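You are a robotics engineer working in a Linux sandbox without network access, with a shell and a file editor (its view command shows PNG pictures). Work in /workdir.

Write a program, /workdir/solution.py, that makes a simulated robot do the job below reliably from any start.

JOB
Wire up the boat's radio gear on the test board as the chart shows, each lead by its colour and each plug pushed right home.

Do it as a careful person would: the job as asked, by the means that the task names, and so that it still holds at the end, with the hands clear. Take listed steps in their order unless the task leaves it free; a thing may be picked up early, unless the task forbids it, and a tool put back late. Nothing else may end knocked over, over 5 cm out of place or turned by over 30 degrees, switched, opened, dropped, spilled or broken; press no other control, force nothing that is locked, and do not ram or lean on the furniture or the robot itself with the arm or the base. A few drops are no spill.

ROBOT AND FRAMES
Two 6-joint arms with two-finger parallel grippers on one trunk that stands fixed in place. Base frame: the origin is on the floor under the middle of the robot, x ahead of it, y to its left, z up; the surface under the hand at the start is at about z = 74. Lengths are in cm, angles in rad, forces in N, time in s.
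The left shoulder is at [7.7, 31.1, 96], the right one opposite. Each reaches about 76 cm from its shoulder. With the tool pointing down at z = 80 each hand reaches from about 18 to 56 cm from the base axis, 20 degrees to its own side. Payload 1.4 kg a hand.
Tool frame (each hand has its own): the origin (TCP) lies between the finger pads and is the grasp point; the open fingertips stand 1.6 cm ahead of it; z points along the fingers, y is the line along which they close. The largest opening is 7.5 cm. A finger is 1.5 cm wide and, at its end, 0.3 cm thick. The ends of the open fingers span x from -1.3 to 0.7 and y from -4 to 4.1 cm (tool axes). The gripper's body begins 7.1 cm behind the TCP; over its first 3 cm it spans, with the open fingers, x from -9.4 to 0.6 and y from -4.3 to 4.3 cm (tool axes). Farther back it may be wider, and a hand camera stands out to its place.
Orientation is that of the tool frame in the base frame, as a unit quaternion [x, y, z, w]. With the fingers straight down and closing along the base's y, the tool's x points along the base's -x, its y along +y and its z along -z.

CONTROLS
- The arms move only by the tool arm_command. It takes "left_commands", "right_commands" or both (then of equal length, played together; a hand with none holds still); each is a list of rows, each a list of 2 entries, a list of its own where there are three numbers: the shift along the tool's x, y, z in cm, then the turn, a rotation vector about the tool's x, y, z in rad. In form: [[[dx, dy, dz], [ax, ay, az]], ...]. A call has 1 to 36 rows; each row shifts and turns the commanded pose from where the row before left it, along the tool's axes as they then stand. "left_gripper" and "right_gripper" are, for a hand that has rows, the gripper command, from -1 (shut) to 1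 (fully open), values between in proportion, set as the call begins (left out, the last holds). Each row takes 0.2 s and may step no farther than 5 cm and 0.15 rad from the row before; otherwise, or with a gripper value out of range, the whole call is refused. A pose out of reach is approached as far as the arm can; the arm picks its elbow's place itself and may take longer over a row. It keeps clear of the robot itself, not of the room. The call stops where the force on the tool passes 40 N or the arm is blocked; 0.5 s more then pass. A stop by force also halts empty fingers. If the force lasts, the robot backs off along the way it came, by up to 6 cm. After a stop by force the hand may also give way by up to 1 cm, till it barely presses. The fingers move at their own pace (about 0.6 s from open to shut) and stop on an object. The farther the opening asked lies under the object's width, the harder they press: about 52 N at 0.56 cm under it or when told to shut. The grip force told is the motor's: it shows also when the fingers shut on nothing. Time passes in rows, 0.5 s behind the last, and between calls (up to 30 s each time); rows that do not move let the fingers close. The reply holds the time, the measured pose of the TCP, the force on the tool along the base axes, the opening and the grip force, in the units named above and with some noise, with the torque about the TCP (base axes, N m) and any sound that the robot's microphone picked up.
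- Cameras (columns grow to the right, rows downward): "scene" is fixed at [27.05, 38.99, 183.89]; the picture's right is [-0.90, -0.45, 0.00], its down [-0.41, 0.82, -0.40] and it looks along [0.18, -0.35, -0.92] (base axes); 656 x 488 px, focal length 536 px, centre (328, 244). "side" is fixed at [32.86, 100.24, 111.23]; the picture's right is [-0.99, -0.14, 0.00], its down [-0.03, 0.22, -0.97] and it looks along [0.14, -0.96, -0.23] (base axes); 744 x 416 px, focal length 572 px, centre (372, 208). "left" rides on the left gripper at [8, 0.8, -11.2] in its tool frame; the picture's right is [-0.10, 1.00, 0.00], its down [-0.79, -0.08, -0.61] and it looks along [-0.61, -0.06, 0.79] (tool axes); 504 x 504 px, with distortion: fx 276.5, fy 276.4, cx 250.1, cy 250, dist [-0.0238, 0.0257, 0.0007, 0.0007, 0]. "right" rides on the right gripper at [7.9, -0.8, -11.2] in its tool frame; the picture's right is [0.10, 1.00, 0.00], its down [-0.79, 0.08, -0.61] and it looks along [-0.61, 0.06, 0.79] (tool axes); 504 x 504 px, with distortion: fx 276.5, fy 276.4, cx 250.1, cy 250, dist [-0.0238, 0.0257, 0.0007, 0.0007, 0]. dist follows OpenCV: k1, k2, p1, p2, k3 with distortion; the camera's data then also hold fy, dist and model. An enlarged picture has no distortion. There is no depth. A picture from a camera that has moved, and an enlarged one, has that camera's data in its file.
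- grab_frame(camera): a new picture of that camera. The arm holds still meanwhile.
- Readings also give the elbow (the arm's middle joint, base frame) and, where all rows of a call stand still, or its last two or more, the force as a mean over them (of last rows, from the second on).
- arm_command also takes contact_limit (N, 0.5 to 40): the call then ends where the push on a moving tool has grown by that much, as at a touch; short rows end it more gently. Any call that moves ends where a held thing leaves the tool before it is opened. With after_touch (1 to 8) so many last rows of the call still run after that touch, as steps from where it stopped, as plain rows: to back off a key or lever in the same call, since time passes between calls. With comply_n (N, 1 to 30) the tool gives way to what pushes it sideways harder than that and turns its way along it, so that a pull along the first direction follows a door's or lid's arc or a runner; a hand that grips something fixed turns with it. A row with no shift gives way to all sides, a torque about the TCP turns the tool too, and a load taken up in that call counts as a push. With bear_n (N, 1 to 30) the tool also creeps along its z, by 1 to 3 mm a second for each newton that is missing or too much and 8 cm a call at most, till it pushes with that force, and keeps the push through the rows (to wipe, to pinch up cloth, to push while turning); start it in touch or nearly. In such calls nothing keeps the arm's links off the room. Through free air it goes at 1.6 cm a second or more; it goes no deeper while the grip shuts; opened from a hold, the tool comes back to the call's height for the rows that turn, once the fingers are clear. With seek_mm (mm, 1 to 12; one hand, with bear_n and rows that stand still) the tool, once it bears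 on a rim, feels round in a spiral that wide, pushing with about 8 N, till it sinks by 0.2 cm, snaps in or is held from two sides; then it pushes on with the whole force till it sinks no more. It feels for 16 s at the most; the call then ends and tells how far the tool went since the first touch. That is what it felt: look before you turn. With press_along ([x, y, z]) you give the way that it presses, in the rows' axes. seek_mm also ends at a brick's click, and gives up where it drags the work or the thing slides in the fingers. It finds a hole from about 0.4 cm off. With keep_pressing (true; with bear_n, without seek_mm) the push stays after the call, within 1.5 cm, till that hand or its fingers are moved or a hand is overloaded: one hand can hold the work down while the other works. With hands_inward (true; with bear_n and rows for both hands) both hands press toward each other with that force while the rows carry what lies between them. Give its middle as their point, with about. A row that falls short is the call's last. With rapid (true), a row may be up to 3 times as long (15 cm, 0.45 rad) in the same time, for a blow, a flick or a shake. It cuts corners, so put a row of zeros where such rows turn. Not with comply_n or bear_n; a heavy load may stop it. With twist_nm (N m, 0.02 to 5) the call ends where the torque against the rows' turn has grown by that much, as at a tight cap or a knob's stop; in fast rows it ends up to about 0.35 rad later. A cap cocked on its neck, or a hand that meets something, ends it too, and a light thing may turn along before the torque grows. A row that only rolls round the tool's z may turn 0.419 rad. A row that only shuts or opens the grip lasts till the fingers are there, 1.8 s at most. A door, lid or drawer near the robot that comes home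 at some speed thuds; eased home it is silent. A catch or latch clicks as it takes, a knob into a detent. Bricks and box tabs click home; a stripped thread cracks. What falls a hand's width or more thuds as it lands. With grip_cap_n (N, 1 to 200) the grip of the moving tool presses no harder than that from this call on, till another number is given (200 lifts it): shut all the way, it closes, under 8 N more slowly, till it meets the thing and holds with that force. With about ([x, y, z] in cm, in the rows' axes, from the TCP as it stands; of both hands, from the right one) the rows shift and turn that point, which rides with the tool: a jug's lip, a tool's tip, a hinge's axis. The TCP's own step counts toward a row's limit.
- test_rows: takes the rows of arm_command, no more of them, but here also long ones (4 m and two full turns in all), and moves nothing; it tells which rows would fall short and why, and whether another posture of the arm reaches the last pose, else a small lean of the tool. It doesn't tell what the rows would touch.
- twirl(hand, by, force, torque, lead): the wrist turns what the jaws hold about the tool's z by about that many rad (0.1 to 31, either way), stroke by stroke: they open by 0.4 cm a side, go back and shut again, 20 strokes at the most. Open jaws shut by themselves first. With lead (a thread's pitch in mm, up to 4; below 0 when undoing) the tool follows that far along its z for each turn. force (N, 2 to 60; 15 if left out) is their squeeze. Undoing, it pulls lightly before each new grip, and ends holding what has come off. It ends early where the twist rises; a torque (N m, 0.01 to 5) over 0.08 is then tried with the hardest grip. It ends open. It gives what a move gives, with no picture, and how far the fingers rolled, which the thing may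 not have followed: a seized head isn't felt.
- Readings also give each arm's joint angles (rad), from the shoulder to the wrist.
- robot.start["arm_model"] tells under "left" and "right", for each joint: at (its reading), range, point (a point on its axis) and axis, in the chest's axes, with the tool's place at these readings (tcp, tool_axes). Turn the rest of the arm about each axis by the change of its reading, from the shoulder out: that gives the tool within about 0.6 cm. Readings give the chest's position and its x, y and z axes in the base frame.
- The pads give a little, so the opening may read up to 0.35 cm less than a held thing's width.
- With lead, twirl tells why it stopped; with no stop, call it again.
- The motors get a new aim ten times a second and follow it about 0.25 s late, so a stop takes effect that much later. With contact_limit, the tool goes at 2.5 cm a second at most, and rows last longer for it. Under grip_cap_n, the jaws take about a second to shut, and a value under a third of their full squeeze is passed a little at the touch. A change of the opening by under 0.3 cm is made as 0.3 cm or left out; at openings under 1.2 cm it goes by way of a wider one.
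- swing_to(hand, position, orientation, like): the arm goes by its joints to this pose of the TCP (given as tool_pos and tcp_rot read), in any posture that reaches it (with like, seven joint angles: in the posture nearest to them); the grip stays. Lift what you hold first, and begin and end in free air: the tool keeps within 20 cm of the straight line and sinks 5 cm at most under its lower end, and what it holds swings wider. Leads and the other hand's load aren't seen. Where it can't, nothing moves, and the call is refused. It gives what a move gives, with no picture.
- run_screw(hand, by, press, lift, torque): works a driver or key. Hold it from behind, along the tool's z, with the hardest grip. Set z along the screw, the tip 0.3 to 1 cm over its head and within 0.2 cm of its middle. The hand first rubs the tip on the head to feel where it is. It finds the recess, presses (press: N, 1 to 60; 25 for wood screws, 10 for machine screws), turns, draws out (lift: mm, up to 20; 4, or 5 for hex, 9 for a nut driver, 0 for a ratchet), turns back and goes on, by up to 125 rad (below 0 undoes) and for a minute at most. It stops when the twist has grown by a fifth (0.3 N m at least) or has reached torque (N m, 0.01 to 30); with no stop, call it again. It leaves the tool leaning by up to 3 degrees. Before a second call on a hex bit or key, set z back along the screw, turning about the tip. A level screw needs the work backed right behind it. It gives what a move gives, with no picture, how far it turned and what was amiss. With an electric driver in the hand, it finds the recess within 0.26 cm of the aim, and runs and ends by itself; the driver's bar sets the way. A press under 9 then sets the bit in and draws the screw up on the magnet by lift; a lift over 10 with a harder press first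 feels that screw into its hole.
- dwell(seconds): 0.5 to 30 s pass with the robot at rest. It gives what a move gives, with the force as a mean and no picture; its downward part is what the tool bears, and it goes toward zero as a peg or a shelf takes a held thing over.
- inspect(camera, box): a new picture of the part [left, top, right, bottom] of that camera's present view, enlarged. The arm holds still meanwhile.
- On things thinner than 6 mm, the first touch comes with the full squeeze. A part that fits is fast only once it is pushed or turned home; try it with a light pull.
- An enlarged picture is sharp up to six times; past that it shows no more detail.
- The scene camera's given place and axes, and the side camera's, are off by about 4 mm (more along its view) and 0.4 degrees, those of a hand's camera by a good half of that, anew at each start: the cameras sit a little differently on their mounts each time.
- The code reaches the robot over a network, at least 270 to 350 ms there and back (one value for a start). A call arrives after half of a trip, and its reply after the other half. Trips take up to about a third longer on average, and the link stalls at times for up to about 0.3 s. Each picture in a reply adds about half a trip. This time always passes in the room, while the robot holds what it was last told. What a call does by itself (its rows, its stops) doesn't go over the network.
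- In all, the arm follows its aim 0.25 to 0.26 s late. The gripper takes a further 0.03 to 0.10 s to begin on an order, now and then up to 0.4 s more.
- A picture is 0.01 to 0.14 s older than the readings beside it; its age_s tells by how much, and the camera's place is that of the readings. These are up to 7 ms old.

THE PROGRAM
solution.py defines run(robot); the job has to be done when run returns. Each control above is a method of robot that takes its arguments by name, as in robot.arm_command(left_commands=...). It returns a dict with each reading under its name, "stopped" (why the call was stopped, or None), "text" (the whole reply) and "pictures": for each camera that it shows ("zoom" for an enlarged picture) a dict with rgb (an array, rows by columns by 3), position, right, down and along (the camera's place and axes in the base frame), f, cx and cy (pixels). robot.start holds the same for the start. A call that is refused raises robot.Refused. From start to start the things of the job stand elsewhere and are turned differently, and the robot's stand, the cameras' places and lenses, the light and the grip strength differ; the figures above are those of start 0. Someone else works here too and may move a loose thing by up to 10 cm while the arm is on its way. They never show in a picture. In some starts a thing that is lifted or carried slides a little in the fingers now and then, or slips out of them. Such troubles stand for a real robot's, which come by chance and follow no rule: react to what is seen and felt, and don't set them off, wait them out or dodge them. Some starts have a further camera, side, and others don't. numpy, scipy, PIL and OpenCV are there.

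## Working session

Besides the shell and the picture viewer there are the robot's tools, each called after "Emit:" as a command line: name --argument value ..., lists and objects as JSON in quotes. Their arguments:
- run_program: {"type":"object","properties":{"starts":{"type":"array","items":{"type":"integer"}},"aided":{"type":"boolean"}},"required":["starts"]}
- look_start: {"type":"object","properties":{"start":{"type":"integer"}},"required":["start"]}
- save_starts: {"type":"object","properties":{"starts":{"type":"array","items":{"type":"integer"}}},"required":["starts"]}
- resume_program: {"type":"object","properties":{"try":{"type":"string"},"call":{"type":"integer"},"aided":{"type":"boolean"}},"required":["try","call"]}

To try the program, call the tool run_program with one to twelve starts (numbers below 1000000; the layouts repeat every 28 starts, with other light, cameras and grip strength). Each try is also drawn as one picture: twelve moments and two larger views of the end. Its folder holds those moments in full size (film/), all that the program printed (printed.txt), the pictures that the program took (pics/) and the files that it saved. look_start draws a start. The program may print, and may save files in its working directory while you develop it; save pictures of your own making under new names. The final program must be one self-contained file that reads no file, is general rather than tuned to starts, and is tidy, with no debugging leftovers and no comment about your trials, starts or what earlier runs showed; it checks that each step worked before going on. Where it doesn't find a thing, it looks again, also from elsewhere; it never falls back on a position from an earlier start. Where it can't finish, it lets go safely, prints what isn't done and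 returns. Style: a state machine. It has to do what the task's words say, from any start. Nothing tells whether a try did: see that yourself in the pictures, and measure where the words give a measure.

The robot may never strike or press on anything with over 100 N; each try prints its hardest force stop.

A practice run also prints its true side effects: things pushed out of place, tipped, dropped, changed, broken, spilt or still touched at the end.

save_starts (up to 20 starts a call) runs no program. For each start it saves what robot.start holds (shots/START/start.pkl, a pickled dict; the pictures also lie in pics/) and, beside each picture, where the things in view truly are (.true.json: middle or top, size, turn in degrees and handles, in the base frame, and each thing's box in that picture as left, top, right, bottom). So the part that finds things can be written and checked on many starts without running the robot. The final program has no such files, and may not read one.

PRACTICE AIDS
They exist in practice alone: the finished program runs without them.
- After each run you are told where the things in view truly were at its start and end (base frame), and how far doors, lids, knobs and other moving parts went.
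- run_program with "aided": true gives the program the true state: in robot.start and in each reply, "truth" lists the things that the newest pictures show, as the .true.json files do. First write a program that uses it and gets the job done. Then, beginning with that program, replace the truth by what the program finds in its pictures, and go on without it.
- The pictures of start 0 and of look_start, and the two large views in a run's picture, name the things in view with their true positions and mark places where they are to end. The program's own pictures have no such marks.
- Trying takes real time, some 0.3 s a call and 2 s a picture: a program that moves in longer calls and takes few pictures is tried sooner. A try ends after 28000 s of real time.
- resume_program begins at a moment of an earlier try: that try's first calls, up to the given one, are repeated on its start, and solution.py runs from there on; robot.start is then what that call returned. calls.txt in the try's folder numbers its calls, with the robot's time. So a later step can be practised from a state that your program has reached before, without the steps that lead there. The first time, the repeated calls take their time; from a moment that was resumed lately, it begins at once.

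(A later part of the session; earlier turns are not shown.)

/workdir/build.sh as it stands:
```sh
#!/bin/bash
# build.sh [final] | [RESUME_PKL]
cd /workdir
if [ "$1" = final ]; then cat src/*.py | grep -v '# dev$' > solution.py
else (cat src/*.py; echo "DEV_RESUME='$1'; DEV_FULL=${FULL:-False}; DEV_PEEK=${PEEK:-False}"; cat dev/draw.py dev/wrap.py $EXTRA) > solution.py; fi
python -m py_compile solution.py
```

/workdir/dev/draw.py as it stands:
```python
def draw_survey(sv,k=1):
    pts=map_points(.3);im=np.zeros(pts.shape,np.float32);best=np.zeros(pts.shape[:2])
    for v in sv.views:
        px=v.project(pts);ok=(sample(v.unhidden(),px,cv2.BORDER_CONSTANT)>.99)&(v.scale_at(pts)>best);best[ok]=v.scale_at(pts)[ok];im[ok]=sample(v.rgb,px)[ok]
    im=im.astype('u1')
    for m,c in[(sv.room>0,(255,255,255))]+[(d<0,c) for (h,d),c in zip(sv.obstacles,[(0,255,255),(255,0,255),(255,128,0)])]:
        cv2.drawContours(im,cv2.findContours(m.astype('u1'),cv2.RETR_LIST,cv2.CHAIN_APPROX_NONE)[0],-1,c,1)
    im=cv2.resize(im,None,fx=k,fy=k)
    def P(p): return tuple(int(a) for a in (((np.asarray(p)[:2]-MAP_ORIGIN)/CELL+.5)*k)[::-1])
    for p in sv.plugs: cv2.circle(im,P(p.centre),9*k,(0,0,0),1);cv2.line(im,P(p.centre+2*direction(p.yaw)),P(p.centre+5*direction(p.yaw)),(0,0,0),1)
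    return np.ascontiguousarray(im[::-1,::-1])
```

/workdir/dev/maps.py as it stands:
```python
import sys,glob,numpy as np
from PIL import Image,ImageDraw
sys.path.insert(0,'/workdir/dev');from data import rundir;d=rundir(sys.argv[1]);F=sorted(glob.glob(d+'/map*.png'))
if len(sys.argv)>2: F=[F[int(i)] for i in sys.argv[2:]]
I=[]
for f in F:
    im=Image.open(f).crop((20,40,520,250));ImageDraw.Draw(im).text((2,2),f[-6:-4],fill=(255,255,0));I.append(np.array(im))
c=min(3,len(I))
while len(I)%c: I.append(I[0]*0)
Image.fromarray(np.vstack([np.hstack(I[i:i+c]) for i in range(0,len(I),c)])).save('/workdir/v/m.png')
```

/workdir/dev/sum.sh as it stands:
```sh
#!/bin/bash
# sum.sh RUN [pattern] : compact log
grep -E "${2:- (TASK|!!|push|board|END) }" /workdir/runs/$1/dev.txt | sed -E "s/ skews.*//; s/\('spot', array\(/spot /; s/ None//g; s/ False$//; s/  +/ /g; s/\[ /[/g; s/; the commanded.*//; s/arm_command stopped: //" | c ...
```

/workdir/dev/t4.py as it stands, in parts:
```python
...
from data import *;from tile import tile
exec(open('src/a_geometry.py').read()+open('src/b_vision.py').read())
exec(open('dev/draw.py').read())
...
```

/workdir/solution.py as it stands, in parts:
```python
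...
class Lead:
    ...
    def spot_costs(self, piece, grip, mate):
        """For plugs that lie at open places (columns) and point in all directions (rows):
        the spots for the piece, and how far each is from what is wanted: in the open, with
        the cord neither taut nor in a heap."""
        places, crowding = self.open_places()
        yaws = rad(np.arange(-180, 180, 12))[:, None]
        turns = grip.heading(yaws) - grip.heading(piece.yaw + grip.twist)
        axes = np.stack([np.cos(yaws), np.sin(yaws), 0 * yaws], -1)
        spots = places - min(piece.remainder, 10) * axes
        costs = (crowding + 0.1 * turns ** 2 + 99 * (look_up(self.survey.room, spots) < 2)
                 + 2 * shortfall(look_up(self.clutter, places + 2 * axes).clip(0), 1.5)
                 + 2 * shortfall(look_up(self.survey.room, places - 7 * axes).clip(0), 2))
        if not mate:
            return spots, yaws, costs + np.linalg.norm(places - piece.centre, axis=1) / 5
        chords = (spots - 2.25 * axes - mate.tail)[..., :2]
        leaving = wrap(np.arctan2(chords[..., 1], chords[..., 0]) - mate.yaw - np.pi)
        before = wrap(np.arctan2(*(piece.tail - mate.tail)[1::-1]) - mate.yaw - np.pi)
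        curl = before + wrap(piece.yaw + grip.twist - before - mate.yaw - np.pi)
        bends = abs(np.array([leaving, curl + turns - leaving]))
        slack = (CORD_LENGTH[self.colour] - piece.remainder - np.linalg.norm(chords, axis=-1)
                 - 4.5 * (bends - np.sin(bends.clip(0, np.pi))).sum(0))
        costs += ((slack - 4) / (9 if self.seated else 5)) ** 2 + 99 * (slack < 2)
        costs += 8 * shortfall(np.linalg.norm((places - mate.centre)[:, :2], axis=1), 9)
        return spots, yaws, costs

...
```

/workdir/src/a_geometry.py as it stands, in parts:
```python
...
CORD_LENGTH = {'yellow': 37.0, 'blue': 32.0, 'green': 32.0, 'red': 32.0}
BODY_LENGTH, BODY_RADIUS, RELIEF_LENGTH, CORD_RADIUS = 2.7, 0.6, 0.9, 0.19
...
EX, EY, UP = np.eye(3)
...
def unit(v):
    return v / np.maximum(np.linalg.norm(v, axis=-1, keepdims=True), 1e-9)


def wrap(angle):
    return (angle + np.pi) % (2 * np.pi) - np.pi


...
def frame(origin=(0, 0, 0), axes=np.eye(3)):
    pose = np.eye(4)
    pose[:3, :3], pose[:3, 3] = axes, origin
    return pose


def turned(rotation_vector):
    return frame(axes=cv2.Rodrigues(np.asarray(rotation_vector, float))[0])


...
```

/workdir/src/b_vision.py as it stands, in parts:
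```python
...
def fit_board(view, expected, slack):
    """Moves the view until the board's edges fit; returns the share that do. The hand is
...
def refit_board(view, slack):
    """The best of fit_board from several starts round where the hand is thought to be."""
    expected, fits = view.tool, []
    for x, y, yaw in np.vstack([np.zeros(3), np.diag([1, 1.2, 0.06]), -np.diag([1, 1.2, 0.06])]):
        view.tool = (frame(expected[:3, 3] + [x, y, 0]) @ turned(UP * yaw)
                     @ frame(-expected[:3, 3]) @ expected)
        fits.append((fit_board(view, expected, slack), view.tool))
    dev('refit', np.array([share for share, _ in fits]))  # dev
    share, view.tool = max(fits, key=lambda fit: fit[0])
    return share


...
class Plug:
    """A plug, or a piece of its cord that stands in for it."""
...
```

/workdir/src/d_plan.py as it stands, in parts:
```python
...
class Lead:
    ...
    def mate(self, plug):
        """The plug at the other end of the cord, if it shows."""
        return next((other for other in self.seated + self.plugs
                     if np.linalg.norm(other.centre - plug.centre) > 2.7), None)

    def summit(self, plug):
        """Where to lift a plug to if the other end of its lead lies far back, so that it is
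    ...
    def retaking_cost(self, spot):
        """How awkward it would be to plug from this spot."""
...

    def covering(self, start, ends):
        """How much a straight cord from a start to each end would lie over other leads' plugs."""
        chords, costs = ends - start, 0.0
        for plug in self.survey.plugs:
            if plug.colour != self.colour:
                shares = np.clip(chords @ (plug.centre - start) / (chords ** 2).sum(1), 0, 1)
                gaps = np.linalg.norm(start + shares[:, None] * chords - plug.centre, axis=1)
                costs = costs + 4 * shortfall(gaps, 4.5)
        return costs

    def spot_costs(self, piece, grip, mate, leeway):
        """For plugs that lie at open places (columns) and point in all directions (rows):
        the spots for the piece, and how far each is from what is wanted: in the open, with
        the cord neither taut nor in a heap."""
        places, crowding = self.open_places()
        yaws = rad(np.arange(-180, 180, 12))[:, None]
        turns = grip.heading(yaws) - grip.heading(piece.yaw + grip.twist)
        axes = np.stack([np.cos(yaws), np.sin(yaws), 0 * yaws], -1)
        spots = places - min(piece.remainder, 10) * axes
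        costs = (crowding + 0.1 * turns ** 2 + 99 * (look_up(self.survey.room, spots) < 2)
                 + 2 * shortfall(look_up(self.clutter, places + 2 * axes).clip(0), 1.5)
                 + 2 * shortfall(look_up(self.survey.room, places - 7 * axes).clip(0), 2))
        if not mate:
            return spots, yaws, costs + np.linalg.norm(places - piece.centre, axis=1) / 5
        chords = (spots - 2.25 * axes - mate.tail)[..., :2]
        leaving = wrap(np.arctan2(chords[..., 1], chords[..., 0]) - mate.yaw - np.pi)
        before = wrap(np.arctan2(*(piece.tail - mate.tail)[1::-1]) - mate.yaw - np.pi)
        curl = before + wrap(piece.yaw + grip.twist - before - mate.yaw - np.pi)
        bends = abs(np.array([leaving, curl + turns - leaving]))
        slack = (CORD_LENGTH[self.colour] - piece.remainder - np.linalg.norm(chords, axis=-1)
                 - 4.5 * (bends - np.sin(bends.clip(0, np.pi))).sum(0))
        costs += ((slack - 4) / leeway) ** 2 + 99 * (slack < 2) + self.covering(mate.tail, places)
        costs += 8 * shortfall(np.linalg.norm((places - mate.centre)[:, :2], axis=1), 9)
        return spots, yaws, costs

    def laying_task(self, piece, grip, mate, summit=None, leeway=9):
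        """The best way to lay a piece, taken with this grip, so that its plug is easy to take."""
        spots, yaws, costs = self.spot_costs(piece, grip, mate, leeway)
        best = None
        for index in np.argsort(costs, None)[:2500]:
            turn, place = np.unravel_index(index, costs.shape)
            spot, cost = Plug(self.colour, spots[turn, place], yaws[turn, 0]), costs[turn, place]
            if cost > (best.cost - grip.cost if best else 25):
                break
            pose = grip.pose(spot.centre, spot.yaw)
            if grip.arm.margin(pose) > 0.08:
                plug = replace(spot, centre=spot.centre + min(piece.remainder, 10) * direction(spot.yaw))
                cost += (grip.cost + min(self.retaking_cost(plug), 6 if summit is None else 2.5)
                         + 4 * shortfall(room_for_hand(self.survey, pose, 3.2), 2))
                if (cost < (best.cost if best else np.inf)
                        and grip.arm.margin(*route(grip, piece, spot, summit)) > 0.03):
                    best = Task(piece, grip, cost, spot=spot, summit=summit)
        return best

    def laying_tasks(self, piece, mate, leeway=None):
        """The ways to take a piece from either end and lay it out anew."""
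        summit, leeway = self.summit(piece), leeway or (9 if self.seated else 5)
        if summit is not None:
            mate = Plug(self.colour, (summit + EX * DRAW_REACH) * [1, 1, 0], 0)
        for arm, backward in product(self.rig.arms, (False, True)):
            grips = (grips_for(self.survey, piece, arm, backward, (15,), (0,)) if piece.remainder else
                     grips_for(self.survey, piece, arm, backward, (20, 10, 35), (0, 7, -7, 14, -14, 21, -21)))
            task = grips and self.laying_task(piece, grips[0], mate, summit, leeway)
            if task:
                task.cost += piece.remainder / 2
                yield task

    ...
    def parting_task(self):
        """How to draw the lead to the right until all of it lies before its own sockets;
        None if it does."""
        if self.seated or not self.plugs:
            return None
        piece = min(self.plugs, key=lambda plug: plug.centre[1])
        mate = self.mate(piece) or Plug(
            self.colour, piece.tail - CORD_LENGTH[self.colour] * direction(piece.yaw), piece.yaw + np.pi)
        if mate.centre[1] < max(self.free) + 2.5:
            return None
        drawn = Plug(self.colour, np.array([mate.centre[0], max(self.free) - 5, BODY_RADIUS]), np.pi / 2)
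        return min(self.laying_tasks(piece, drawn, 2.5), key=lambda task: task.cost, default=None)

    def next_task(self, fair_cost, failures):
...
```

View /workdir/v/m.png

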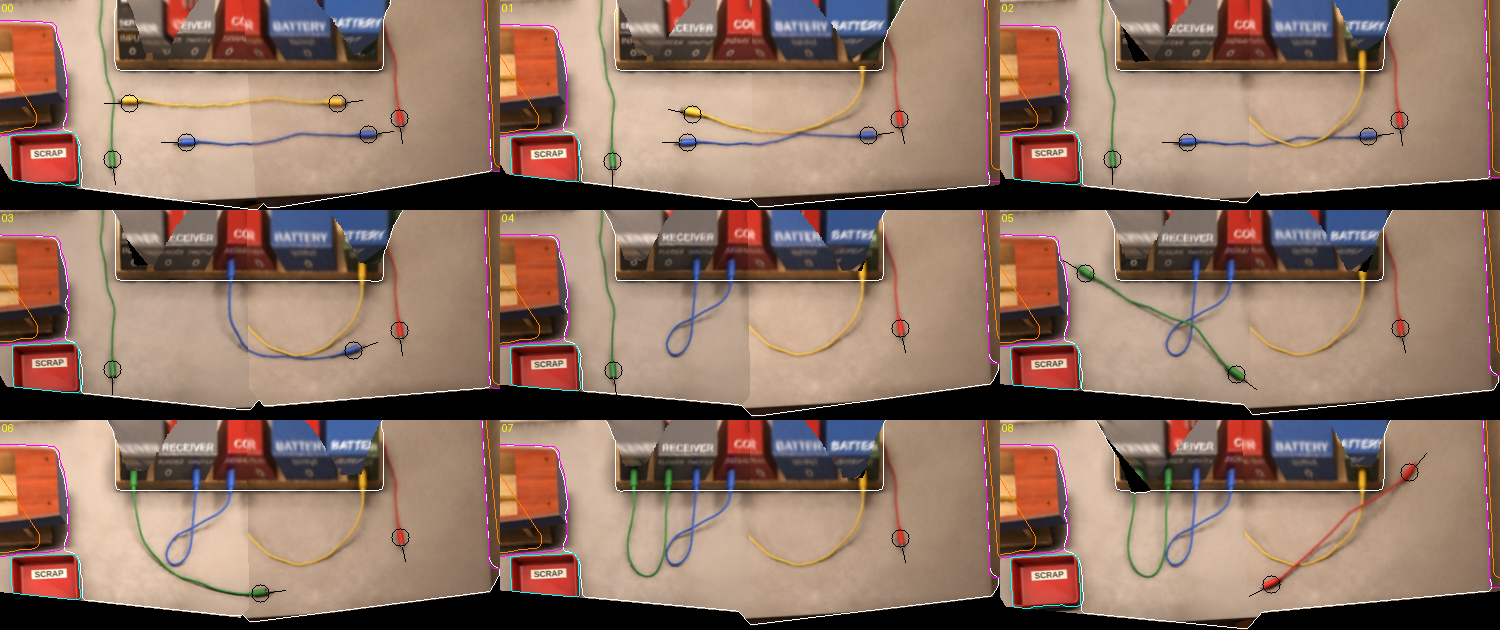

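```bash
cd /workdir; python - <<'E'
import re
p='src/d_plan.py';s=open(p).read()
s=s.replace('''    def spot_costs(self, piece, grip, mate, leeway):
        """For plugs that lie at open places (columns) and point in all directions (rows):
        the spots for the piece, and how far each is from what is wanted: in the open, with
        the cord neither taut nor in a heap."""''','''    def drawn_to(self, mate, places):
        """The y of a loose plug when the other one has been drawn straight to these places."""
        span = CORD_LENGTH[self.colour] + 3
        return (places - span * unit(places - mate.centre))[..., 1]

    def spot_costs(self, piece, grip, mate, parting):
        """For plugs that lie at open places (columns) and point in all directions (rows):
        the spots for the piece, and how far each is from what is wanted: in the open, with
        the cord neither taut nor in a heap, or, for parting, with the mate drawn along."""''')
s=s.replace('''        chords = (spots - 2.25 * axes - mate.tail)[..., :2]
        leaving = wrap(np.arctan2(chords[..., 1], chords[..., 0]) - mate.yaw - np.pi)
''','''        chords = (spots - 2.25 * axes - mate.tail)[..., :2]
        bearings = np.arctan2(chords[..., 1], chords[..., 0])
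        costs += self.covering(mate.tail, places)
        if parting:
            return spots, yaws, (costs + (wrap(yaws - bearings) / 0.5) ** 2
                                 + abs(self.drawn_to(mate, places) - max(self.free) + 3) / 1.2)
        leaving = wrap(bearings - mate.yaw - np.pi)
''')
s=s.replace('''        costs += ((slack - 4) / leeway) ** 2 + 99 * (slack < 2) + self.covering(mate.tail, places)
''','''        costs += ((slack - 4) / (9 if self.seated else 5)) ** 2 + 99 * (slack < 2)
''')
s=s.replace('def laying_task(self, piece, grip, mate, summit=None, leeway=9):','def laying_task(self, piece, grip, mate, summit=None, parting=False):')
s=s.replace('self.spot_costs(piece, grip, mate, leeway)','self.spot_costs(piece, grip, mate, parting)')
s=s.replace('''                cost += (grip.cost + min(self.retaking_cost(plug), 6 if summit is None else 2.5)
''','''                urgency = 0 if parting else 6 if summit is None else 2.5
                cost += (grip.cost + min(self.retaking_cost(plug), urgency)
''')
s=s.replace('def laying_tasks(self, piece, mate, leeway=None):','def laying_tasks(self, piece, mate, parting=False):')
s=s.replace('''        summit, leeway = self.summit(piece), leeway or (9 if self.seated else 5)
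''','''        summit = None if parting else self.summit(piece)
''')
s=s.replace('grips[0], mate, summit, leeway)','grips[0], mate, summit, parting)')
s=s.replace('''        drawn = Plug(self.colour, np.array([mate.centre[0], max(self.free) - 5, BODY_RADIUS]), np.pi / 2)
        return min(self.laying_tasks(piece, drawn, 2.5), key=lambda task: task.cost, default=None)
''','''        tasks = [task for task in self.laying_tasks(piece, mate, parting=True)
                 if self.drawn_to(mate, task.spot.centre) < mate.centre[1] - 3]
        return min(tasks, key=lambda task: task.cost, default=None)
''')
open(p,'w').write(s)
p='src/b_vision.py';s=open(p).read()
s=s.replace('''    for x, y, yaw in np.vstack([np.zeros(3), np.diag([1, 1.2, 0.06]), -np.diag([1, 1.2, 0.06])]):
        view.tool = (frame(expected[:3, 3] + [x, y, 0]) @ turned(UP * yaw)
                     @ frame(-expected[:3, 3]) @ expected)
        fits.append((fit_board(view, expected, slack), view.tool))
''','''    changes = np.diag([1, 1.2, 0.06])
    for (x, y, yaw), z in product([np.zeros(3), *changes, *-changes], (0, -1.2, 1.2)):
        view.tool = (frame(expected[:3, 3] + [x, y, z]) @ turned(UP * yaw)
                     @ frame(-expected[:3, 3]) @ expected)
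        fits.append((fit_board(view, expected, slack), view.tool))
        if len(fits) >= 3 and max(share for share, _ in fits) > 0.65:
            break
''')
open(p,'w').write(s)
E
time python dev/plan1.py; grep -h ' gate ' runs/028_start*/dev.txt | awk '{print $3}' | tr '\n' ' '
```

```text
015_start1 [53.06 -3.28  0.16] [('b', np.float64(1.28)), ('b', np.float64(1.24)), ('y', np.float64(1.3)), ('y', np.float64(1.25)), ('g', np.float64(1.27)), ('r', np.float64(1.3))]
   yellow [-12.2 -15.2] -90 left [35. 14.  0.] back=0 op 3.2 cost 3.4 sock None spot [-7.4 31.4] 60 summit None 0.8s
   blue [-5.2 27.8] 78 left [ 35.   0. -12.] back=0 op 3.2 cost 1.9 sock 12.0 0.3s
016_start22 [51.28 -9.93 -0.17] [('b', np.float64(1.3)), ('b', np.float64(1.23)), ('y', np.float64(1.3)), ('y', np.float64(1.3)), ('g', np.float64(1.3)), ('r', np.float64(1.27))]
   yellow [-14.  -25.8] -78 right [20.  0.  0.] back=0 op 3.2 cost 0.4 sock None spot [ -6.  -41.4] -72 summit None 0.4s
   blue [-11.4  16.4] 96 right [35.  0.  0.] back=0 op 3.2 cost 1.1 sock 5.8 0.3s
016_start30 [ 48.1  -15.87   0.03] [('b', np.float64(1.3)), ('b', np.float64(1.25)), ('y', np.float64(1.3)), ('y', np.float64(1.29)), ('g', np.float64(1.3)), ('r', np.float64(1.27))]
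   yellow [-18.8 -15.8] -54 right [20.  0.  0.] back=0 op 3.2 cost 0.6 sock None spot [-6.  27.2] 60 summit None 0.3s
   blue [-21.  14.] 114 right [35.  0.  0.] back=0 op 3.2 cost 0.8 sock 5.8 0.3s
016_start36 [46.98 -6.03 -0.17] [('b', np.float64(1.26)), ('b', np.float64(1.25)), ('y', np.float64(1.3)), ('y', np.float64(1.3)), ('g', np.float64(1.25)), ('r', np.float64(1.28))]
   yellow [-11.4 -16.6] -72 right [20.  0.  0.] back=1 op 3.2 cost 0.9 sock None spot [ -8.8 -41.4] -96 summit None 0.4s
   blue [-21.6  15. ] 102 right [35.  0.  0.] back=0 op 3.2 cost 1.5 sock 5.8 0.3s
016_start37 [48.14 -6.01  0.12] [('b', np.float64(1.29)), ('b', np.float64(1.29)), ('y', np.float64(1.3)), ('y', np.float64(1.3)), ('g', np.float64(1.29)), ('r', np.float64(1.28))]
   yellow [ -8.8 -14.4] -96 right [20.  0.  0.] back=1 op 3.2 cost 3.4 sock None spot [-24.2 -40. ] -120 summit None 0.4s
   blue [-4.6 17.4] 72 right [35.  0.  0.] back=0 op 3.2 cost 1.0 sock 5.8 0.3s
016_start42 [ 50.49 -12.85  -0.19] [('b', np.float64(1.29)), ('b', np.float64(1.27)), ('y', np.float64(1.28)), ('y', np.float64(1.07)), ('g', np.float64(1.3)), ('r', np.float64(1.26))]
   yellow [ -9.  -30.4] -78 right [ 20.   0. -12.] back=1 op 3.2 cost 1.2 sock None spot [-17.2  11.8] 144 summit None 0.3s
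   blue [-11.  17.] 96 right [35.  0.  0.] back=0 op 3.2 cost 1.2 sock 5.8 0.3s
0.56 0.48 0.64 0.39 0.58 0.56 0.55 0.59 0.49 0.53 0.63 0.65 0.57 0.57 0.58 0.57 0.50 0.62 0.58 0.61 0.47 0.70 0.61 0.53 0.53 0.51 0.58 0.54 0.57 0.52 0.53 
real	0m27.271s
user	0m25.655s
sys	0m1.757s
```

View /workdir/v/t.png

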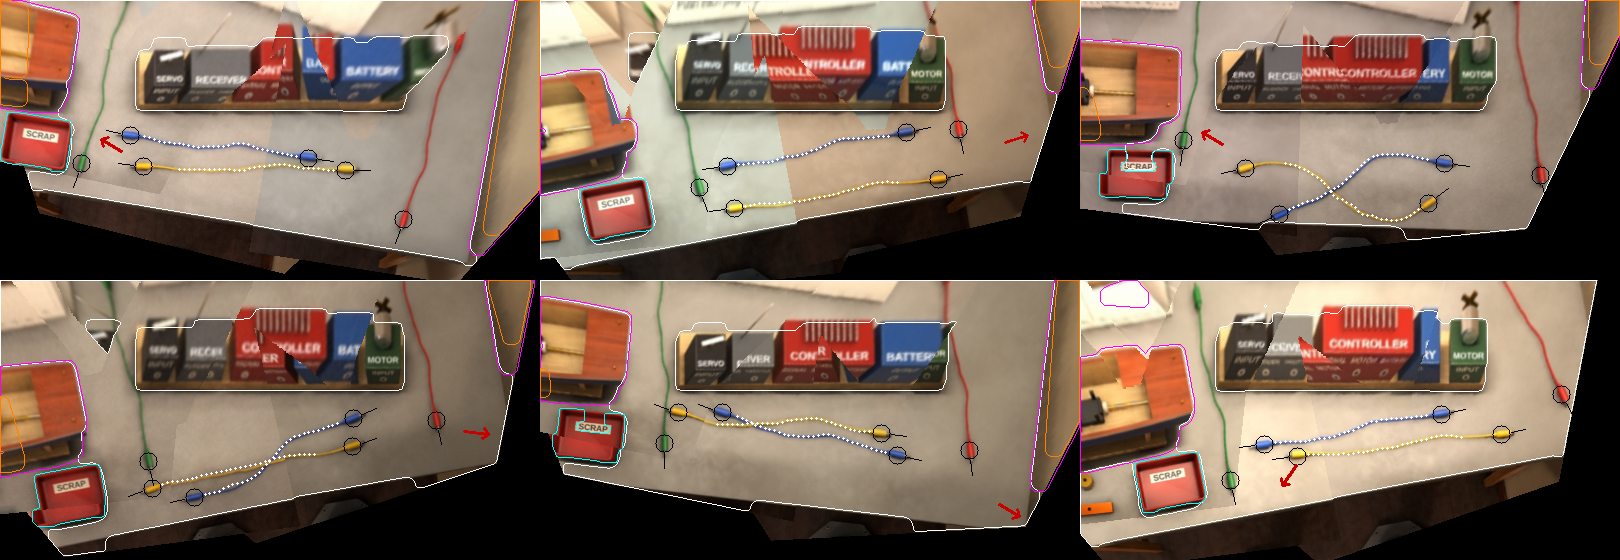

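```bash
cd /workdir; python - <<'E'
p='src/d_plan.py';s=open(p).read()
s=s.replace('''        """The y of a loose plug when the other one has been drawn straight to these places."""
        span = CORD_LENGTH[self.colour] + 3
        return (places - span * unit(places - mate.centre))[..., 1]
''','''        """Where a loose plug comes to lie when the other one is drawn to these places."""
        chords = places - mate.centre
        spans = np.linalg.norm(chords, axis=-1, keepdims=True)
        return mate.centre + unit(chords) * np.maximum(0, spans - CORD_LENGTH[self.colour] - 3)
''')
s=s.replace('''        costs += self.covering(mate.tail, places)
        if parting:
            return spots, yaws, (costs + (wrap(yaws - bearings) / 0.5) ** 2
                                 + abs(self.drawn_to(mate, places) - max(self.free) + 3) / 1.2)
''','''        if parting:
            drawn = self.drawn_to(mate, places)
            return spots, yaws, (costs + (wrap(yaws - bearings) / 0.5) ** 2
                                 + self.covering(drawn, places) / 2
                                 + abs(drawn[:, 1] - max(self.free) + 3) / 1.2)
''')
s=s.replace('''** 2 + 99 * (slack < 2)
''','''** 2 + 99 * (slack < 2)
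        costs += self.covering(mate.tail, places)
''')
s=s.replace("if self.drawn_to(mate, task.spot.centre) < mate.centre[1] - 3]","if self.drawn_to(mate, task.spot.centre)[1] < mate.centre[1] - 3]")
s=s.replace('''    def covering(self, start, ends):
        """How much a straight cord from a start to each end would lie over other leads' plugs."""
        chords, costs = ends - start, 0.0
        for plug in self.survey.plugs:
            if plug.colour != self.colour:
                shares = np.clip(chords @ (plug.centre - start) / (chords ** 2).sum(1), 0, 1)
                gaps = np.linalg.norm(start + shares[:, None] * chords - plug.centre, axis=1)
''','''    def covering(self, starts, ends):
        """How much straight cords between these points would lie over other leads' plugs."""
        chords, costs = ends - starts, 0.0
        for plug in self.survey.plugs:
            if plug.colour != self.colour:
                shares = (chords * (plug.centre - starts)).sum(1) / (1e-9 + (chords ** 2).sum(1))
                nearest = starts + shares.clip(0, 1)[:, None] * chords
                gaps = np.linalg.norm(nearest - plug.centre, axis=1)
''')
open(p,'w').write(s)
p='src/b_vision.py';s=open(p).read()
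s=s.replace('''        if len(fits) >= 3 and max(share for share, _ in fits) > 0.65:
            break
''','')
open(p,'w').write(s)
E
time python dev/plan1.py | grep yellow
```

```text
   yellow [-12.2 -15.2] -90 right [20.  0.  0.] back=0 op 3.2 cost 6.1 sock None spot [ -6.  -38.6] -96 summit None 1.0s
   yellow [-14.  -25.8] -78 right [20.  0.  0.] back=0 op 3.2 cost 0.4 sock None spot [ -6.  -41.4] -72 summit None 0.4s
   yellow [-18.8 -15.8] -54 right [20.  0.  0.] back=0 op 3.2 cost 4.0 sock None spot [ -6. -40.] -84 summit None 0.3s
   yellow [-11.4 -16.6] -72 right [20.  0.  0.] back=1 op 3.2 cost 0.7 sock None spot [ -8.8 -41.4] -96 summit None 0.6s
   yellow [ -8.8 -14.4] -96 right [20.  0.  0.] back=1 op 3.2 cost 2.6 sock None spot [-24.2 -40. ] -120 summit None 0.8s
   yellow [ -9.  -30.4] -78 right [20.  0.  0.] back=0 op 3.2 cost 2.2 sock None spot [ -6. -40.] -84 summit None 0.4s
real	0m28.145s
user	0m26.624s
sys	0m1.736s
```

View /workdir/v/t.png

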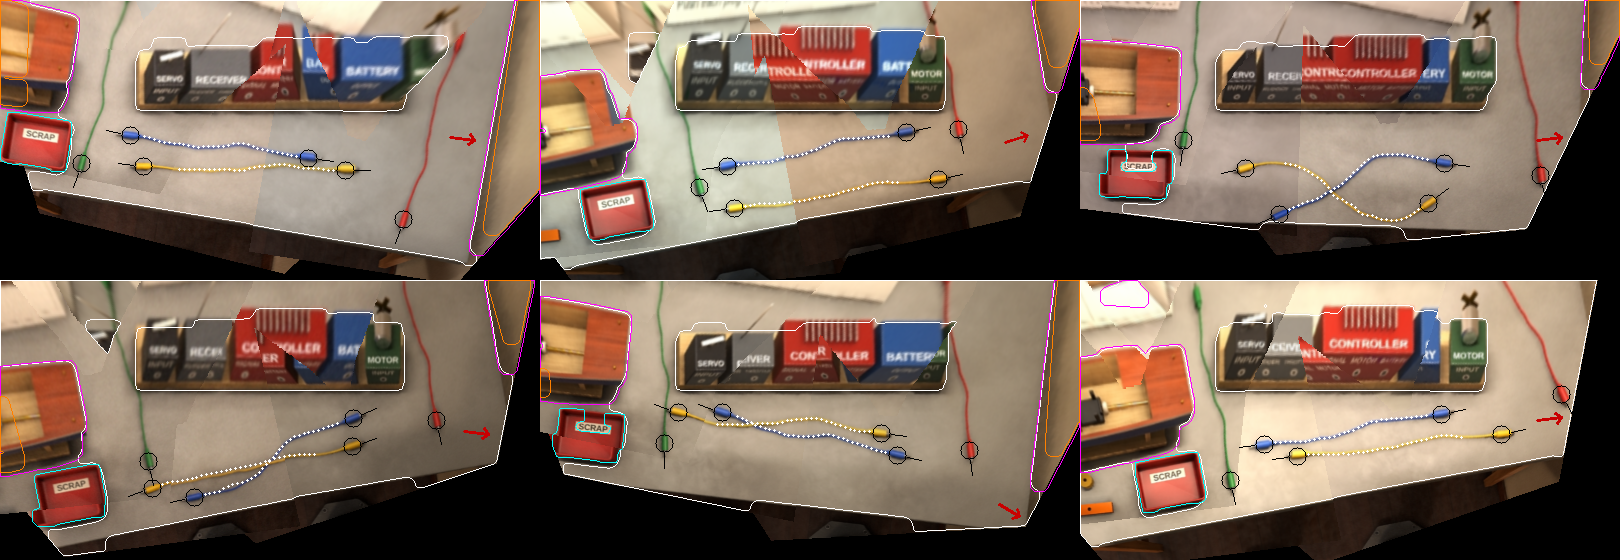

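```bash
cd /workdir; ./build.sh
```

```text
(no output)
```

Emit:
run_program --starts '[2,3,4,6]'

```text
start 2: the program ran to its end; ended at 1036 s after 509 calls; force stops 0; side effects: none; picture: runs/029_start2/film.png
truly, at the start (base frame, cm): green lead middle [58.7, 15.1, 74.2]; green plug middle [40.5, 17.2, 74.6], turned 83.0 degrees; green plug middle [76.9, 13.0, 74.6], turned -97.0 degrees; blue lead middle [34.9, -18.2, 74.3]; blue plug middle [26.4, -2.3, 74.6], turned 27.0 degrees; blue plug middle [38.0, -35.1, 74.6], turned 173.0 degrees; yellow lead middle [31.5, -14.1, 74.2]; yellow plug middle [35.6, 4.7, 74.6], turned 19.0 degrees; yellow plug middle [29.9, -32.3, 74.6], turned -143.0 degrees; red lead middle [54.0, -51.2, 74.2]; red plug middle [36.3, -54.5, 74.6], turned 100.0 degrees; red plug middle [71.8, -48.1, 74.6], turned -80.0 degrees; radio test board middle [53.1, -15.7, 80.2], turned -88.0 degrees; scrap tray middle [33.5, 26.0, 75.4], turned -90.0 degrees
truly, at the end (base frame, cm): green lead middle [37.4, 4.3, 76.3]; green plug middle [46.1, 7.3, 77.7], turned -82.0 degrees; green plug middle [46.3, 1.1, 77.7], turned 92.0 degrees; blue lead middle [39.0, -3.6, 76.0]; blue plug middle [46.7, -10.1, 77.7], turned -88.0 degrees; blue plug middle [46.5, -3.9, 77.7], turned -88.0 degrees; yellow lead middle [37.8, -27.2, 75.9]; yellow plug middle [46.7, -15.1, 77.7], turned -88.0 degrees; yellow plug middle [47.6, -38.6, 77.7], turned -88.0 degrees; red lead middle [37.7, -23.9, 76.1]; red plug middle [47.2, -28.9, 77.7], turned -87.0 degrees; red plug middle [46.9, -20.1, 77.8], turned -88.0 degrees; motor clamp middle [31.8, 42.0, 74.5], turned -95.0 degrees; scrap tray middle [33.5, 26.0, 75.4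], turned -90.0 degrees; thumb nut middle [37.3, 42.0, 74.8], turned 0.0 degrees; launch hull middle [47.0, 40.0, 79.0], turned -90.0 degrees
All eight plugs are home.

start 3: the program ran to its end; ended at 993 s after 486 calls; force stops 0; side effects: none; picture: runs/029_start3/film.png
truly, at the start (base frame, cm): green lead middle [57.5, 28.6, 74.2]; green plug middle [39.4, 25.9, 74.6], turned 98.0 degrees; green plug middle [75.6, 31.2, 74.6], turned -82.0 degrees; blue lead middle [45.4, -6.4, 74.2]; blue plug middle [45.2, 11.9, 74.6], turned 1.0 degrees; blue plug middle [45.6, -24.7, 74.6], turned -179.0 degrees; yellow lead middle [40.3, -1.7, 74.2]; yellow plug middle [40.9, 18.8, 74.6], turned -2.0 degrees; yellow plug middle [39.8, -22.3, 74.6], turned 178.0 degrees; red lead middle [58.7, -31.5, 74.2]; red plug middle [41.5, -36.9, 74.6], turned 107.0 degrees; red plug middle [76.0, -26.2, 74.6], turned -73.0 degrees; scrap tray middle [38.5, 41.0, 75.4], turned -90.0 degrees; motor clamp middle [36.8, 57.0, 74.5], turned -95.0 degrees; thumb nut middle [42.3, 57.0, 74.8], turned 0.0 degrees; launch hull middle [52.0, 55.0, 79.0], turned -90.0 degrees
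truly, at the end (base frame, cm): green lead middle [38.0, 16.8, 76.0]; green plug middle [48.0, 13.4, 77.7], turned -87.0 degrees; green plug middle [47.8, 19.7, 77.7], turned -88.0 degrees; blue lead middle [40.0, 8.4, 76.0]; blue plug middle [48.4, 2.3, 77.7], turned -88.0 degrees; blue plug middle [48.2, 8.5, 77.7], turned -87.0 degrees; yellow lead middle [39.6, -14.2, 75.7]; yellow plug middle [48.4, -2.8, 77.7], turned -87.0 degrees; yellow plug middle [49.3, -26.2, 77.7], turned -88.0 degrees; red lead middle [40.8, -10.0, 77.6]; red plug middle [48.9, -16.6, 77.7], turned -87.0 degrees; red plug middle [48.6, -7.8, 77.7], turned 106.0 degrees; scrap tray middle [38.5, 41.0, 75.4], turned -90.0 degrees; motor clamp middle [36.8, 57.0, 74.5], turned -95.0 degrees; thumb nut middle [42.3, 57.0, 74.8], turned 0.0 degrees; launch hull middle [52.0, 55.0, 79.0], turned -90.0 degrees
All eight plugs are home.

start 4: the program ran to its end; ended at 1034 s after 523 calls; force stops 1, the hardest at 40 N; side effects: none; picture: runs/029_start4/film.png
truly, at the start (base frame, cm): green lead middle [53.8, 19.8, 74.2]; green plug middle [35.5, 20.0, 74.6], turned 89.0 degrees; green plug middle [72.1, 19.5, 74.6], turned -91.0 degrees; blue lead middle [37.2, -9.4, 74.2]; blue plug middle [37.9, 8.9, 74.6], turned -2.0 degrees; blue plug middle [36.6, -27.7, 74.6], turned 178.0 degrees; yellow lead middle [31.3, -16.0, 74.2]; yellow plug middle [31.8, 4.6, 74.6], turned -1.0 degrees; yellow plug middle [31.0, -36.5, 74.6], turned 179.0 degrees; red lead middle [53.8, -36.6, 74.2]; red plug middle [35.8, -35.8, 74.6], turned 88.0 degrees; red plug middle [71.9, -37.3, 74.6], turned -92.0 degrees; radio test board middle [52.4, -10.2, 80.3], turned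 -89.0 degrees; scrap tray middle [33.5, 31.0, 75.4], turned -90.0 degrees; wiring chart middle [69.7, -4.7, 87.3], turned -89.0 degrees
truly, at the end (base frame, cm): green lead middle [38.8, 5.6, 76.8]; green plug middle [46.3, 6.7, 77.7], turned -89.0 degrees; green plug middle [46.1, 12.9, 77.7], turned -88.0 degrees; blue lead middle [38.4, 1.6, 75.9]; blue plug middle [46.6, -4.5, 77.7], turned -89.0 degrees; blue plug middle [46.4, 1.7, 77.7], turned -88.0 degrees; yellow lead middle [37.5, -20.9, 75.8]; yellow plug middle [46.5, -9.5, 77.7], turned -88.0 degrees; yellow plug middle [47.1, -33.0, 77.7], turned -88.0 degrees; red lead middle [37.3, -18.7, 75.8]; red plug middle [46.6, -14.5, 77.7], turned -88.0 degrees; red plug middle [46.9, -23.3, 77.7], turned -89.0 degrees; scrap tray middle [33.5, 31.0, 75.4], turned -90.0 degrees; motor clamp middle [31.8, 47.0, 74.5], turned -95.0 degrees; thumb nut middle [37.3, 47.0, 74.8], turned 0.0 degrees; launch hull middle [47.0, 45.0, 79.0], turned -90.0 degrees
All eight plugs are home.

start 6: the program ran to its end; ended at 1164 s after 587 calls; force stops 0; side effects: none; picture: runs/029_start6/film.png
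truly, at the start (base frame, cm): green lead middle [60.2, 14.7, 74.2]; green plug middle [42.0, 13.1, 74.6], turned 95.0 degrees; green plug middle [78.4, 16.3, 74.6], turned -85.0 degrees; blue lead middle [43.3, -22.0, 74.2]; blue plug middle [43.3, -3.7, 74.6], turned 0.0 degrees; blue plug middle [43.3, -40.3, 74.6], turned -180.0 degrees; yellow lead middle [39.2, -14.5, 74.2]; yellow plug middle [42.2, 5.8, 74.6], turned -8.0 degrees; yellow plug middle [36.4, -34.9, 74.6], turned 172.0 degrees; red lead middle [52.6, -47.6, 74.2]; red plug middle [34.9, -51.1, 74.6], turned 101.0 degrees; radio test board middle [57.1, -14.2, 80.2], turned -81.0 degrees; scrap tray middle [38.5, 26.0, 75.4], turned -90.0 degrees
truly, at the end (base frame, cm): green lead middle [33.6, 7.7, 73.2]; green plug middle [47.3, 7.7, 77.7], turned -80.0 degrees; green plug middle [27.9, 6.8, 59.3], turned 123.0 degrees; blue lead middle [42.5, -9.0, 76.7]; blue plug middle [50.1, -9.4, 77.7], turned -81.0 degrees; blue plug middle [49.1, -3.3, 77.7], turned -81.0 degrees; yellow lead middle [43.4, -27.6, 75.9]; yellow plug middle [50.7, -14.4, 77.7], turned -82.0 degrees; yellow plug middle [54.6, -37.6, 77.7], turned -79.0 degrees; red lead middle [47.7, -29.0, 76.4]; red plug middle [53.0, -28.0, 77.7], turned -83.0 degrees; red plug middle [51.6, -19.3, 77.7], turned -80.0 degrees; motor clamp middle [36.8, 42.0, 74.5], turned -95.0 degrees; scrap tray middle [38.5, 26.0, 75.4], turned -90.0 degrees; thumb nut middle [42.3, 42.0, 74.8], turned 0.0 degrees; launch hull middle [52.0, 40.0, 79.0], turned -90.0 degrees
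Not done: green (1 not home)
```

```bash
cd /workdir; for s in 2 3 4 6; do echo "--- $s"; dev/sum.sh 029_start$s ' (TASK|!!|END) '; done; grep -h ' tow ' runs/029_start*/dev.txt | awk '{print $3}' | sort -n | awk '{a[NR]=$1} END{print NR, a[int(NR/2)], a[int(NR*.9)], a[int(NR*.99)], a[NR]}'; python dev/maps.py 029_start6
```

```text
--- 2
5 TASK yellow [-20. -16.6] -54.00 right [20. 0. 0.] False 3.20 cost 2.39 socket spot [-8.8, -42.8]), -72)
31 TASK blue [-20.6 13.4] 114.00 right [35. 0. 0.] False 3.20 cost 0.60 socket 5.80
71 TASK blue [-11. -20.] -84.00 right [20. 0. 0.] False 3.20 cost 4.09 socket spot [-15.8, 14.6]), -60)
97 TASK yellow [-9.4 -7. ] -96.00 right [20. 0. 12.] False 3.20 cost 4.01 socket spot [-6., -40.]), -96)
123 TASK blue [-18.4 8.8] -84.00 left [35. 0. 0.] False 3.20 cost 0.30 socket 12.00
157 TASK yellow [-12.6 -1.4] 102.00 right [35. 0. 0.] False 3.20 cost 0.08 socket 0.80
171 !! sight_board: the plug sits badly in the fingers
172 TASK yellow [-7.42 -1.07] 4.00 right [35. 0. 0.] False 3.20 cost 0 socket spot [-7.4, -6.4]), 12)
183 TASK yellow [-6.4 -5.4] 6.00 right [35. 0. 0.] False 3.20 cost 0.23 socket 0.80
217 TASK yellow [-5.6 -35. ] -72.00 right [35. 0. 0.] False 3.20 cost 0.13 socket -22.65
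255 TASK green [-6. 33.4] 168.00 left [20. 7. -12.] True 3.20 cost 4.45 socket spot [-11.6, 23. ]), 36) [-22.5 31.1 28. ]
284 TASK green [-10.4 23.2] 12.00 left [35. 0. 0.] False 3.20 cost 1.67 socket 23.20
324 !! line_up: the pin does not come to rest before its socket
326 TASK green [-6.3 23.57] 1.00 left [35. 0. 0.] False 3.20 cost 0 socket spot [-13. , 3.4]), -12)
340 TASK green [-13.6 6. ] -30.00 left [35. 0. 0.] False 3.20 cost 1.68 socket 23.20
373 TASK green [-2. 28.6] -24.00 left [35. 0. 0.] False 3.20 cost 0.25 socket 17.00
408 TASK red [-14.4 -36.4] -150.00 right [20. 0. 0.] True 3.20 cost 4.13 socket spot [-17.2, -20.4]), -96) [-22.5 -32.7 28. ]
434 TASK red [3. -36.2] -42.00 right [35. 0. 0.] False 3.20 cost 1.67 socket -4.20
469 TASK red [-20. -20.] -30.00 right [35. 0. -24.] False 3.20 cost 1.66 socket -13.05
509 !! All eight plugs are home.
509 END real 1247
--- 3
5 TASK yellow [-10.8 -18.4] -90.00 right [20. 0. 0.] False 3.20 cost 6.08 socket spot [-17.2, -35.8]), -96)
29 TASK blue [-3.8 15.2] 84.00 right [35. -7. -12.] False 3.20 cost 1.72 socket 5.80
62 TASK blue [-5.2 -19.6] -48.00 left [42. -7. 0.] False 3.20 cost 2.42 socket 12.00
96 TASK yellow [-10.4 4.4] 78.00 right [35. 0. 0.] False 3.20 cost 0.33 socket 0.80
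129 TASK yellow [-16.2 -31.4] -84.00 right [35. 0. 0.] False 3.20 cost 0.01 socket -22.65
162 TASK green [-9. 30.] -174.00 left [20. 0. 0.] True 3.20 cost 4.06 socket spot [-13. , 4.8]), -120) [-21. 31.91 28. ]
187 TASK green [3.6 36.4] 30.00 left [42. 7. 12.] False 3.20 cost 3.13 socket 23.20
221 TASK green [-12.8 4. ] -42.00 left [35. 0. 0.] False 3.20 cost 0.14 socket 17.00
257 TASK red [-9.6 -33.2] -162.00 right [20. 0. 0.] True 3.20 cost 4.25 socket spot [-15.8, -21.8]), -72) [-21. -31.63 28. ]
285 TASK red [-14.8 -22. ] -96.00 right [20. 0. 0.] True 3.20 cost 5.54 socket spot [-14.4, -20.4]), -72) [-21. -31.11 28. ]
312 TASK red [-13.6 -38.4] -132.00 right [35. 0. 24.] False 3.20 cost 4.90 socket -4.20
374 !! push_home: the red plug does not go home
376 TASK red [-5.77 -4.33] 1.00 right [35. 0. 0.] False 3.20 cost 0 socket spot [-7.4, -31.6]), 0)
392 TASK red [-7.2 -32. ] 12.00 right [35. 0. 0.] False 3.20 cost 3.51 socket -4.20
425 TASK red [-14.68 -19.33] -41.00 right [15. 0. 0.] False 3.20 cost 7.01 socket spot [-13.04, -24.24]), -48) 4.25
447 TASK red [-7.6 -26.8] -30.00 right [35. 0. 0.] False 3.20 cost 0.06 socket -13.05
486 !! All eight plugs are home.
486 END real 1299
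--- 4
5 TASK yellow [-16.8 -26.2] -90.00 right [20. 0. 0.] False 3.20 cost 1.90 socket spot [-14.4, -41.4]), -96)
28 TASK blue [-9.4 19. ] 84.00 right [35. 0. 0.] False 3.20 cost 1.06 socket 5.80
72 TASK blue [-10.8 -18.6] -60.00 left [42. 0. 0.] False 3.20 cost 1.97 socket 12.00
73 !! take: swing_to was refused: it found no way there; nothing moved
80 TASK blue [-11. -18.4] -60.00 left [42. 0. 0.] False 3.20 cost 3.99 socket 12.00
117 TASK yellow [-15.6 -0.8] 84.00 right [35. 0. 0.] False 3.20 cost 0.19 socket 0.80
151 TASK yellow [-14.6 -32.4] -84.00 right [35. 0. 0.] False 3.20 cost 0.00 socket -22.65
176 !! push_home: the board gives way
178 TASK yellow [-6.1 -22.68] 1.00 right [35. 0. 0.] False 3.20 cost 0 socket spot [-8.8, -21.8]), 24)
190 TASK yellow [-11.4 -21.8] -12.00 right [35. 0. 0.] False 3.20 cost 0.00 socket -22.65
225 TASK green [-10.6 31.4] 174.00 left [20. 0. 0.] True 3.20 cost 4.40 socket spot [-15.8, 20.2]), 36) [-23. 31.34 28. ]
255 TASK green [-0.4 30.4] 42.00 left [35. -7. -12.] False 3.20 cost 2.56 socket 23.20
294 TASK green [-20.4 23.8] 18.00 left [10. 0. 12.] True 3.20 cost 4.62 socket spot [-15.8, 25.8]), 36)
316 TASK green [-17.4 26.6] 24.00 left [35. 7. 12.] False 3.20 cost 1.71 socket 17.00
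325 !! take: the hand does not get to the plug
332 TASK green [-17.4 26.6] 24.00 left [35. 7. 12.] False 3.20 cost 3.64 socket 17.00
341 !! take: the hand does not get to the plug
348 TASK green [-17.4 26.6] 24.00 right [20. 0. 0.] False 3.20 cost 8.80 socket spot [-14.4, 25.8]), -36)
371 TASK red [-14. -25.2] 168.00 right [20. 0. 0.] True 3.20 cost 4.06 socket spot [-21.4, -5. ]), 96) [-24. -31.82 28. ]
396 TASK red [7.4 -29.6] -12.00 right [35. 7. 24.] False 3.20 cost 3.92 socket -13.05
436 TASK red [-19.8 -4.4] 48.00 right [35. 0. 12.] False 3.20 cost 0.64 socket -4.20
471 TASK green [-15.2 24.2] -30.00 left [35. 0. -12.] False 3.20 cost 1.76 socket 17.00
478 !! take: stopped in row 6 (left hand): the force on the tool passed its limit at 40 N (the readings are from after the stop)
485 TASK green [-15. 24.2] -30.00 left [35. 0. 0.] False 2.40 cost 3.97 socket 17.00
522 !! All eight plugs are home.
522 END real 1234
--- 6
5 TASK yellow [-19. -17.2] -108.00 right [20. 0. 0.] False 3.20 cost 2.46 socket spot [-8.8, -41.4]), -96)
28 TASK blue [-6.8 12.6] 78.00 right [35. 0. 0.] False 3.20 cost 0.07 socket 5.80
64 TASK blue [-12.8 -22. ] -102.00 right [20. 0. 0.] False 3.20 cost 4.18 socket spot [-7.4, 16. ]), -72)
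89 TASK blue [-11.8 16.2] -126.00 left [35. 0. 0.] False 3.20 cost 0.53 socket 12.00
99 !! take: the plug does not show between the fingers
100 TASK blue [-13.3 17.51] -123.00 left [35. 0. 0.] False 3.20 cost 0 socket spot [-11.6, 18.8]), -96)
112 TASK blue [-11.6 17.6] -120.00 left [35. 0. 0.] False 3.20 cost 2.50 socket 12.00
149 TASK yellow [-10.6 0.4] 114.00 right [35. 0. -12.] False 3.20 cost 0.67 socket 0.80
190 TASK yellow [-7. -35.] -66.00 right [35. 0. 0.] False 3.20 cost 0.06 socket -22.65
225 TASK green [-5.2 29.6] 174.00 left [20. 0. 0.] True 3.20 cost 4.31 socket spot [-10.2, 23. ]), 36) [-21. 31.05 28. ]
254 TASK green [-10.4 23.6] 36.00 left [20. 0. 0.] False 3.20 cost 5.69 socket spot [-11.6, 14.6]), 24) [-21. 30.58 28. ]
280 TASK green [-11.4 14. ] 18.00 left [35. 0. 0.] False 3.20 cost 2.36 socket 23.20
332 TASK red [-22.8 -32.6] -180.00 right [20. 0. 0.] True 3.20 cost 4.07 socket spot [-18.6, -17.6]), -96) [-23. -31.6 28. ]
358 TASK red [4. -34.] -48.00 right [35. 0. 12.] False 3.20 cost 1.49 socket -4.20
393 TASK red [-21.34 -2.99] 154.00 right [15. 0. 0.] True 3.20 cost 8.73 socket spot [-9.91, 7.89]), 108) 16.25
419 TASK red [-21.48 -0.52] -161.00 right [15. 0. 0.] True 3.20 cost 10.09 socket spot [-11.31, -16.49]), -108) 15.25
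445 TASK red [-23.4 -13.8] 138.00 right [20. 0. 0.] True 3.20 cost 7.09 socket spot [-18.6, -12. ]), 72)
471 TASK red [-18.6 -11.6] 90.00 right [35. 0. -12.] False 3.20 cost 0.36 socket -13.05
508 TASK green [-17.15 26.08] -175.00 right [15. 0. 0.] True 2.40 cost 10.05 socket spot [-9.91, 22.71]), -108) 20.25
533 TASK green [-17.02 22.89] -175.00 left [15. 0. 0.] True 3.20 cost 10.93 socket spot [-9.4 , 24.66]), -120) 19.25
558 TASK green [-17.11 23.99] -178.00 left [15. 0. 0.] True 3.20 cost 12.40 socket spot [-9.4 , 24.66]), -120) 19.25
587 !! Not done: green (1 not home)
587 END real 1460
223 0.72 1.29 1.84 3.45
```

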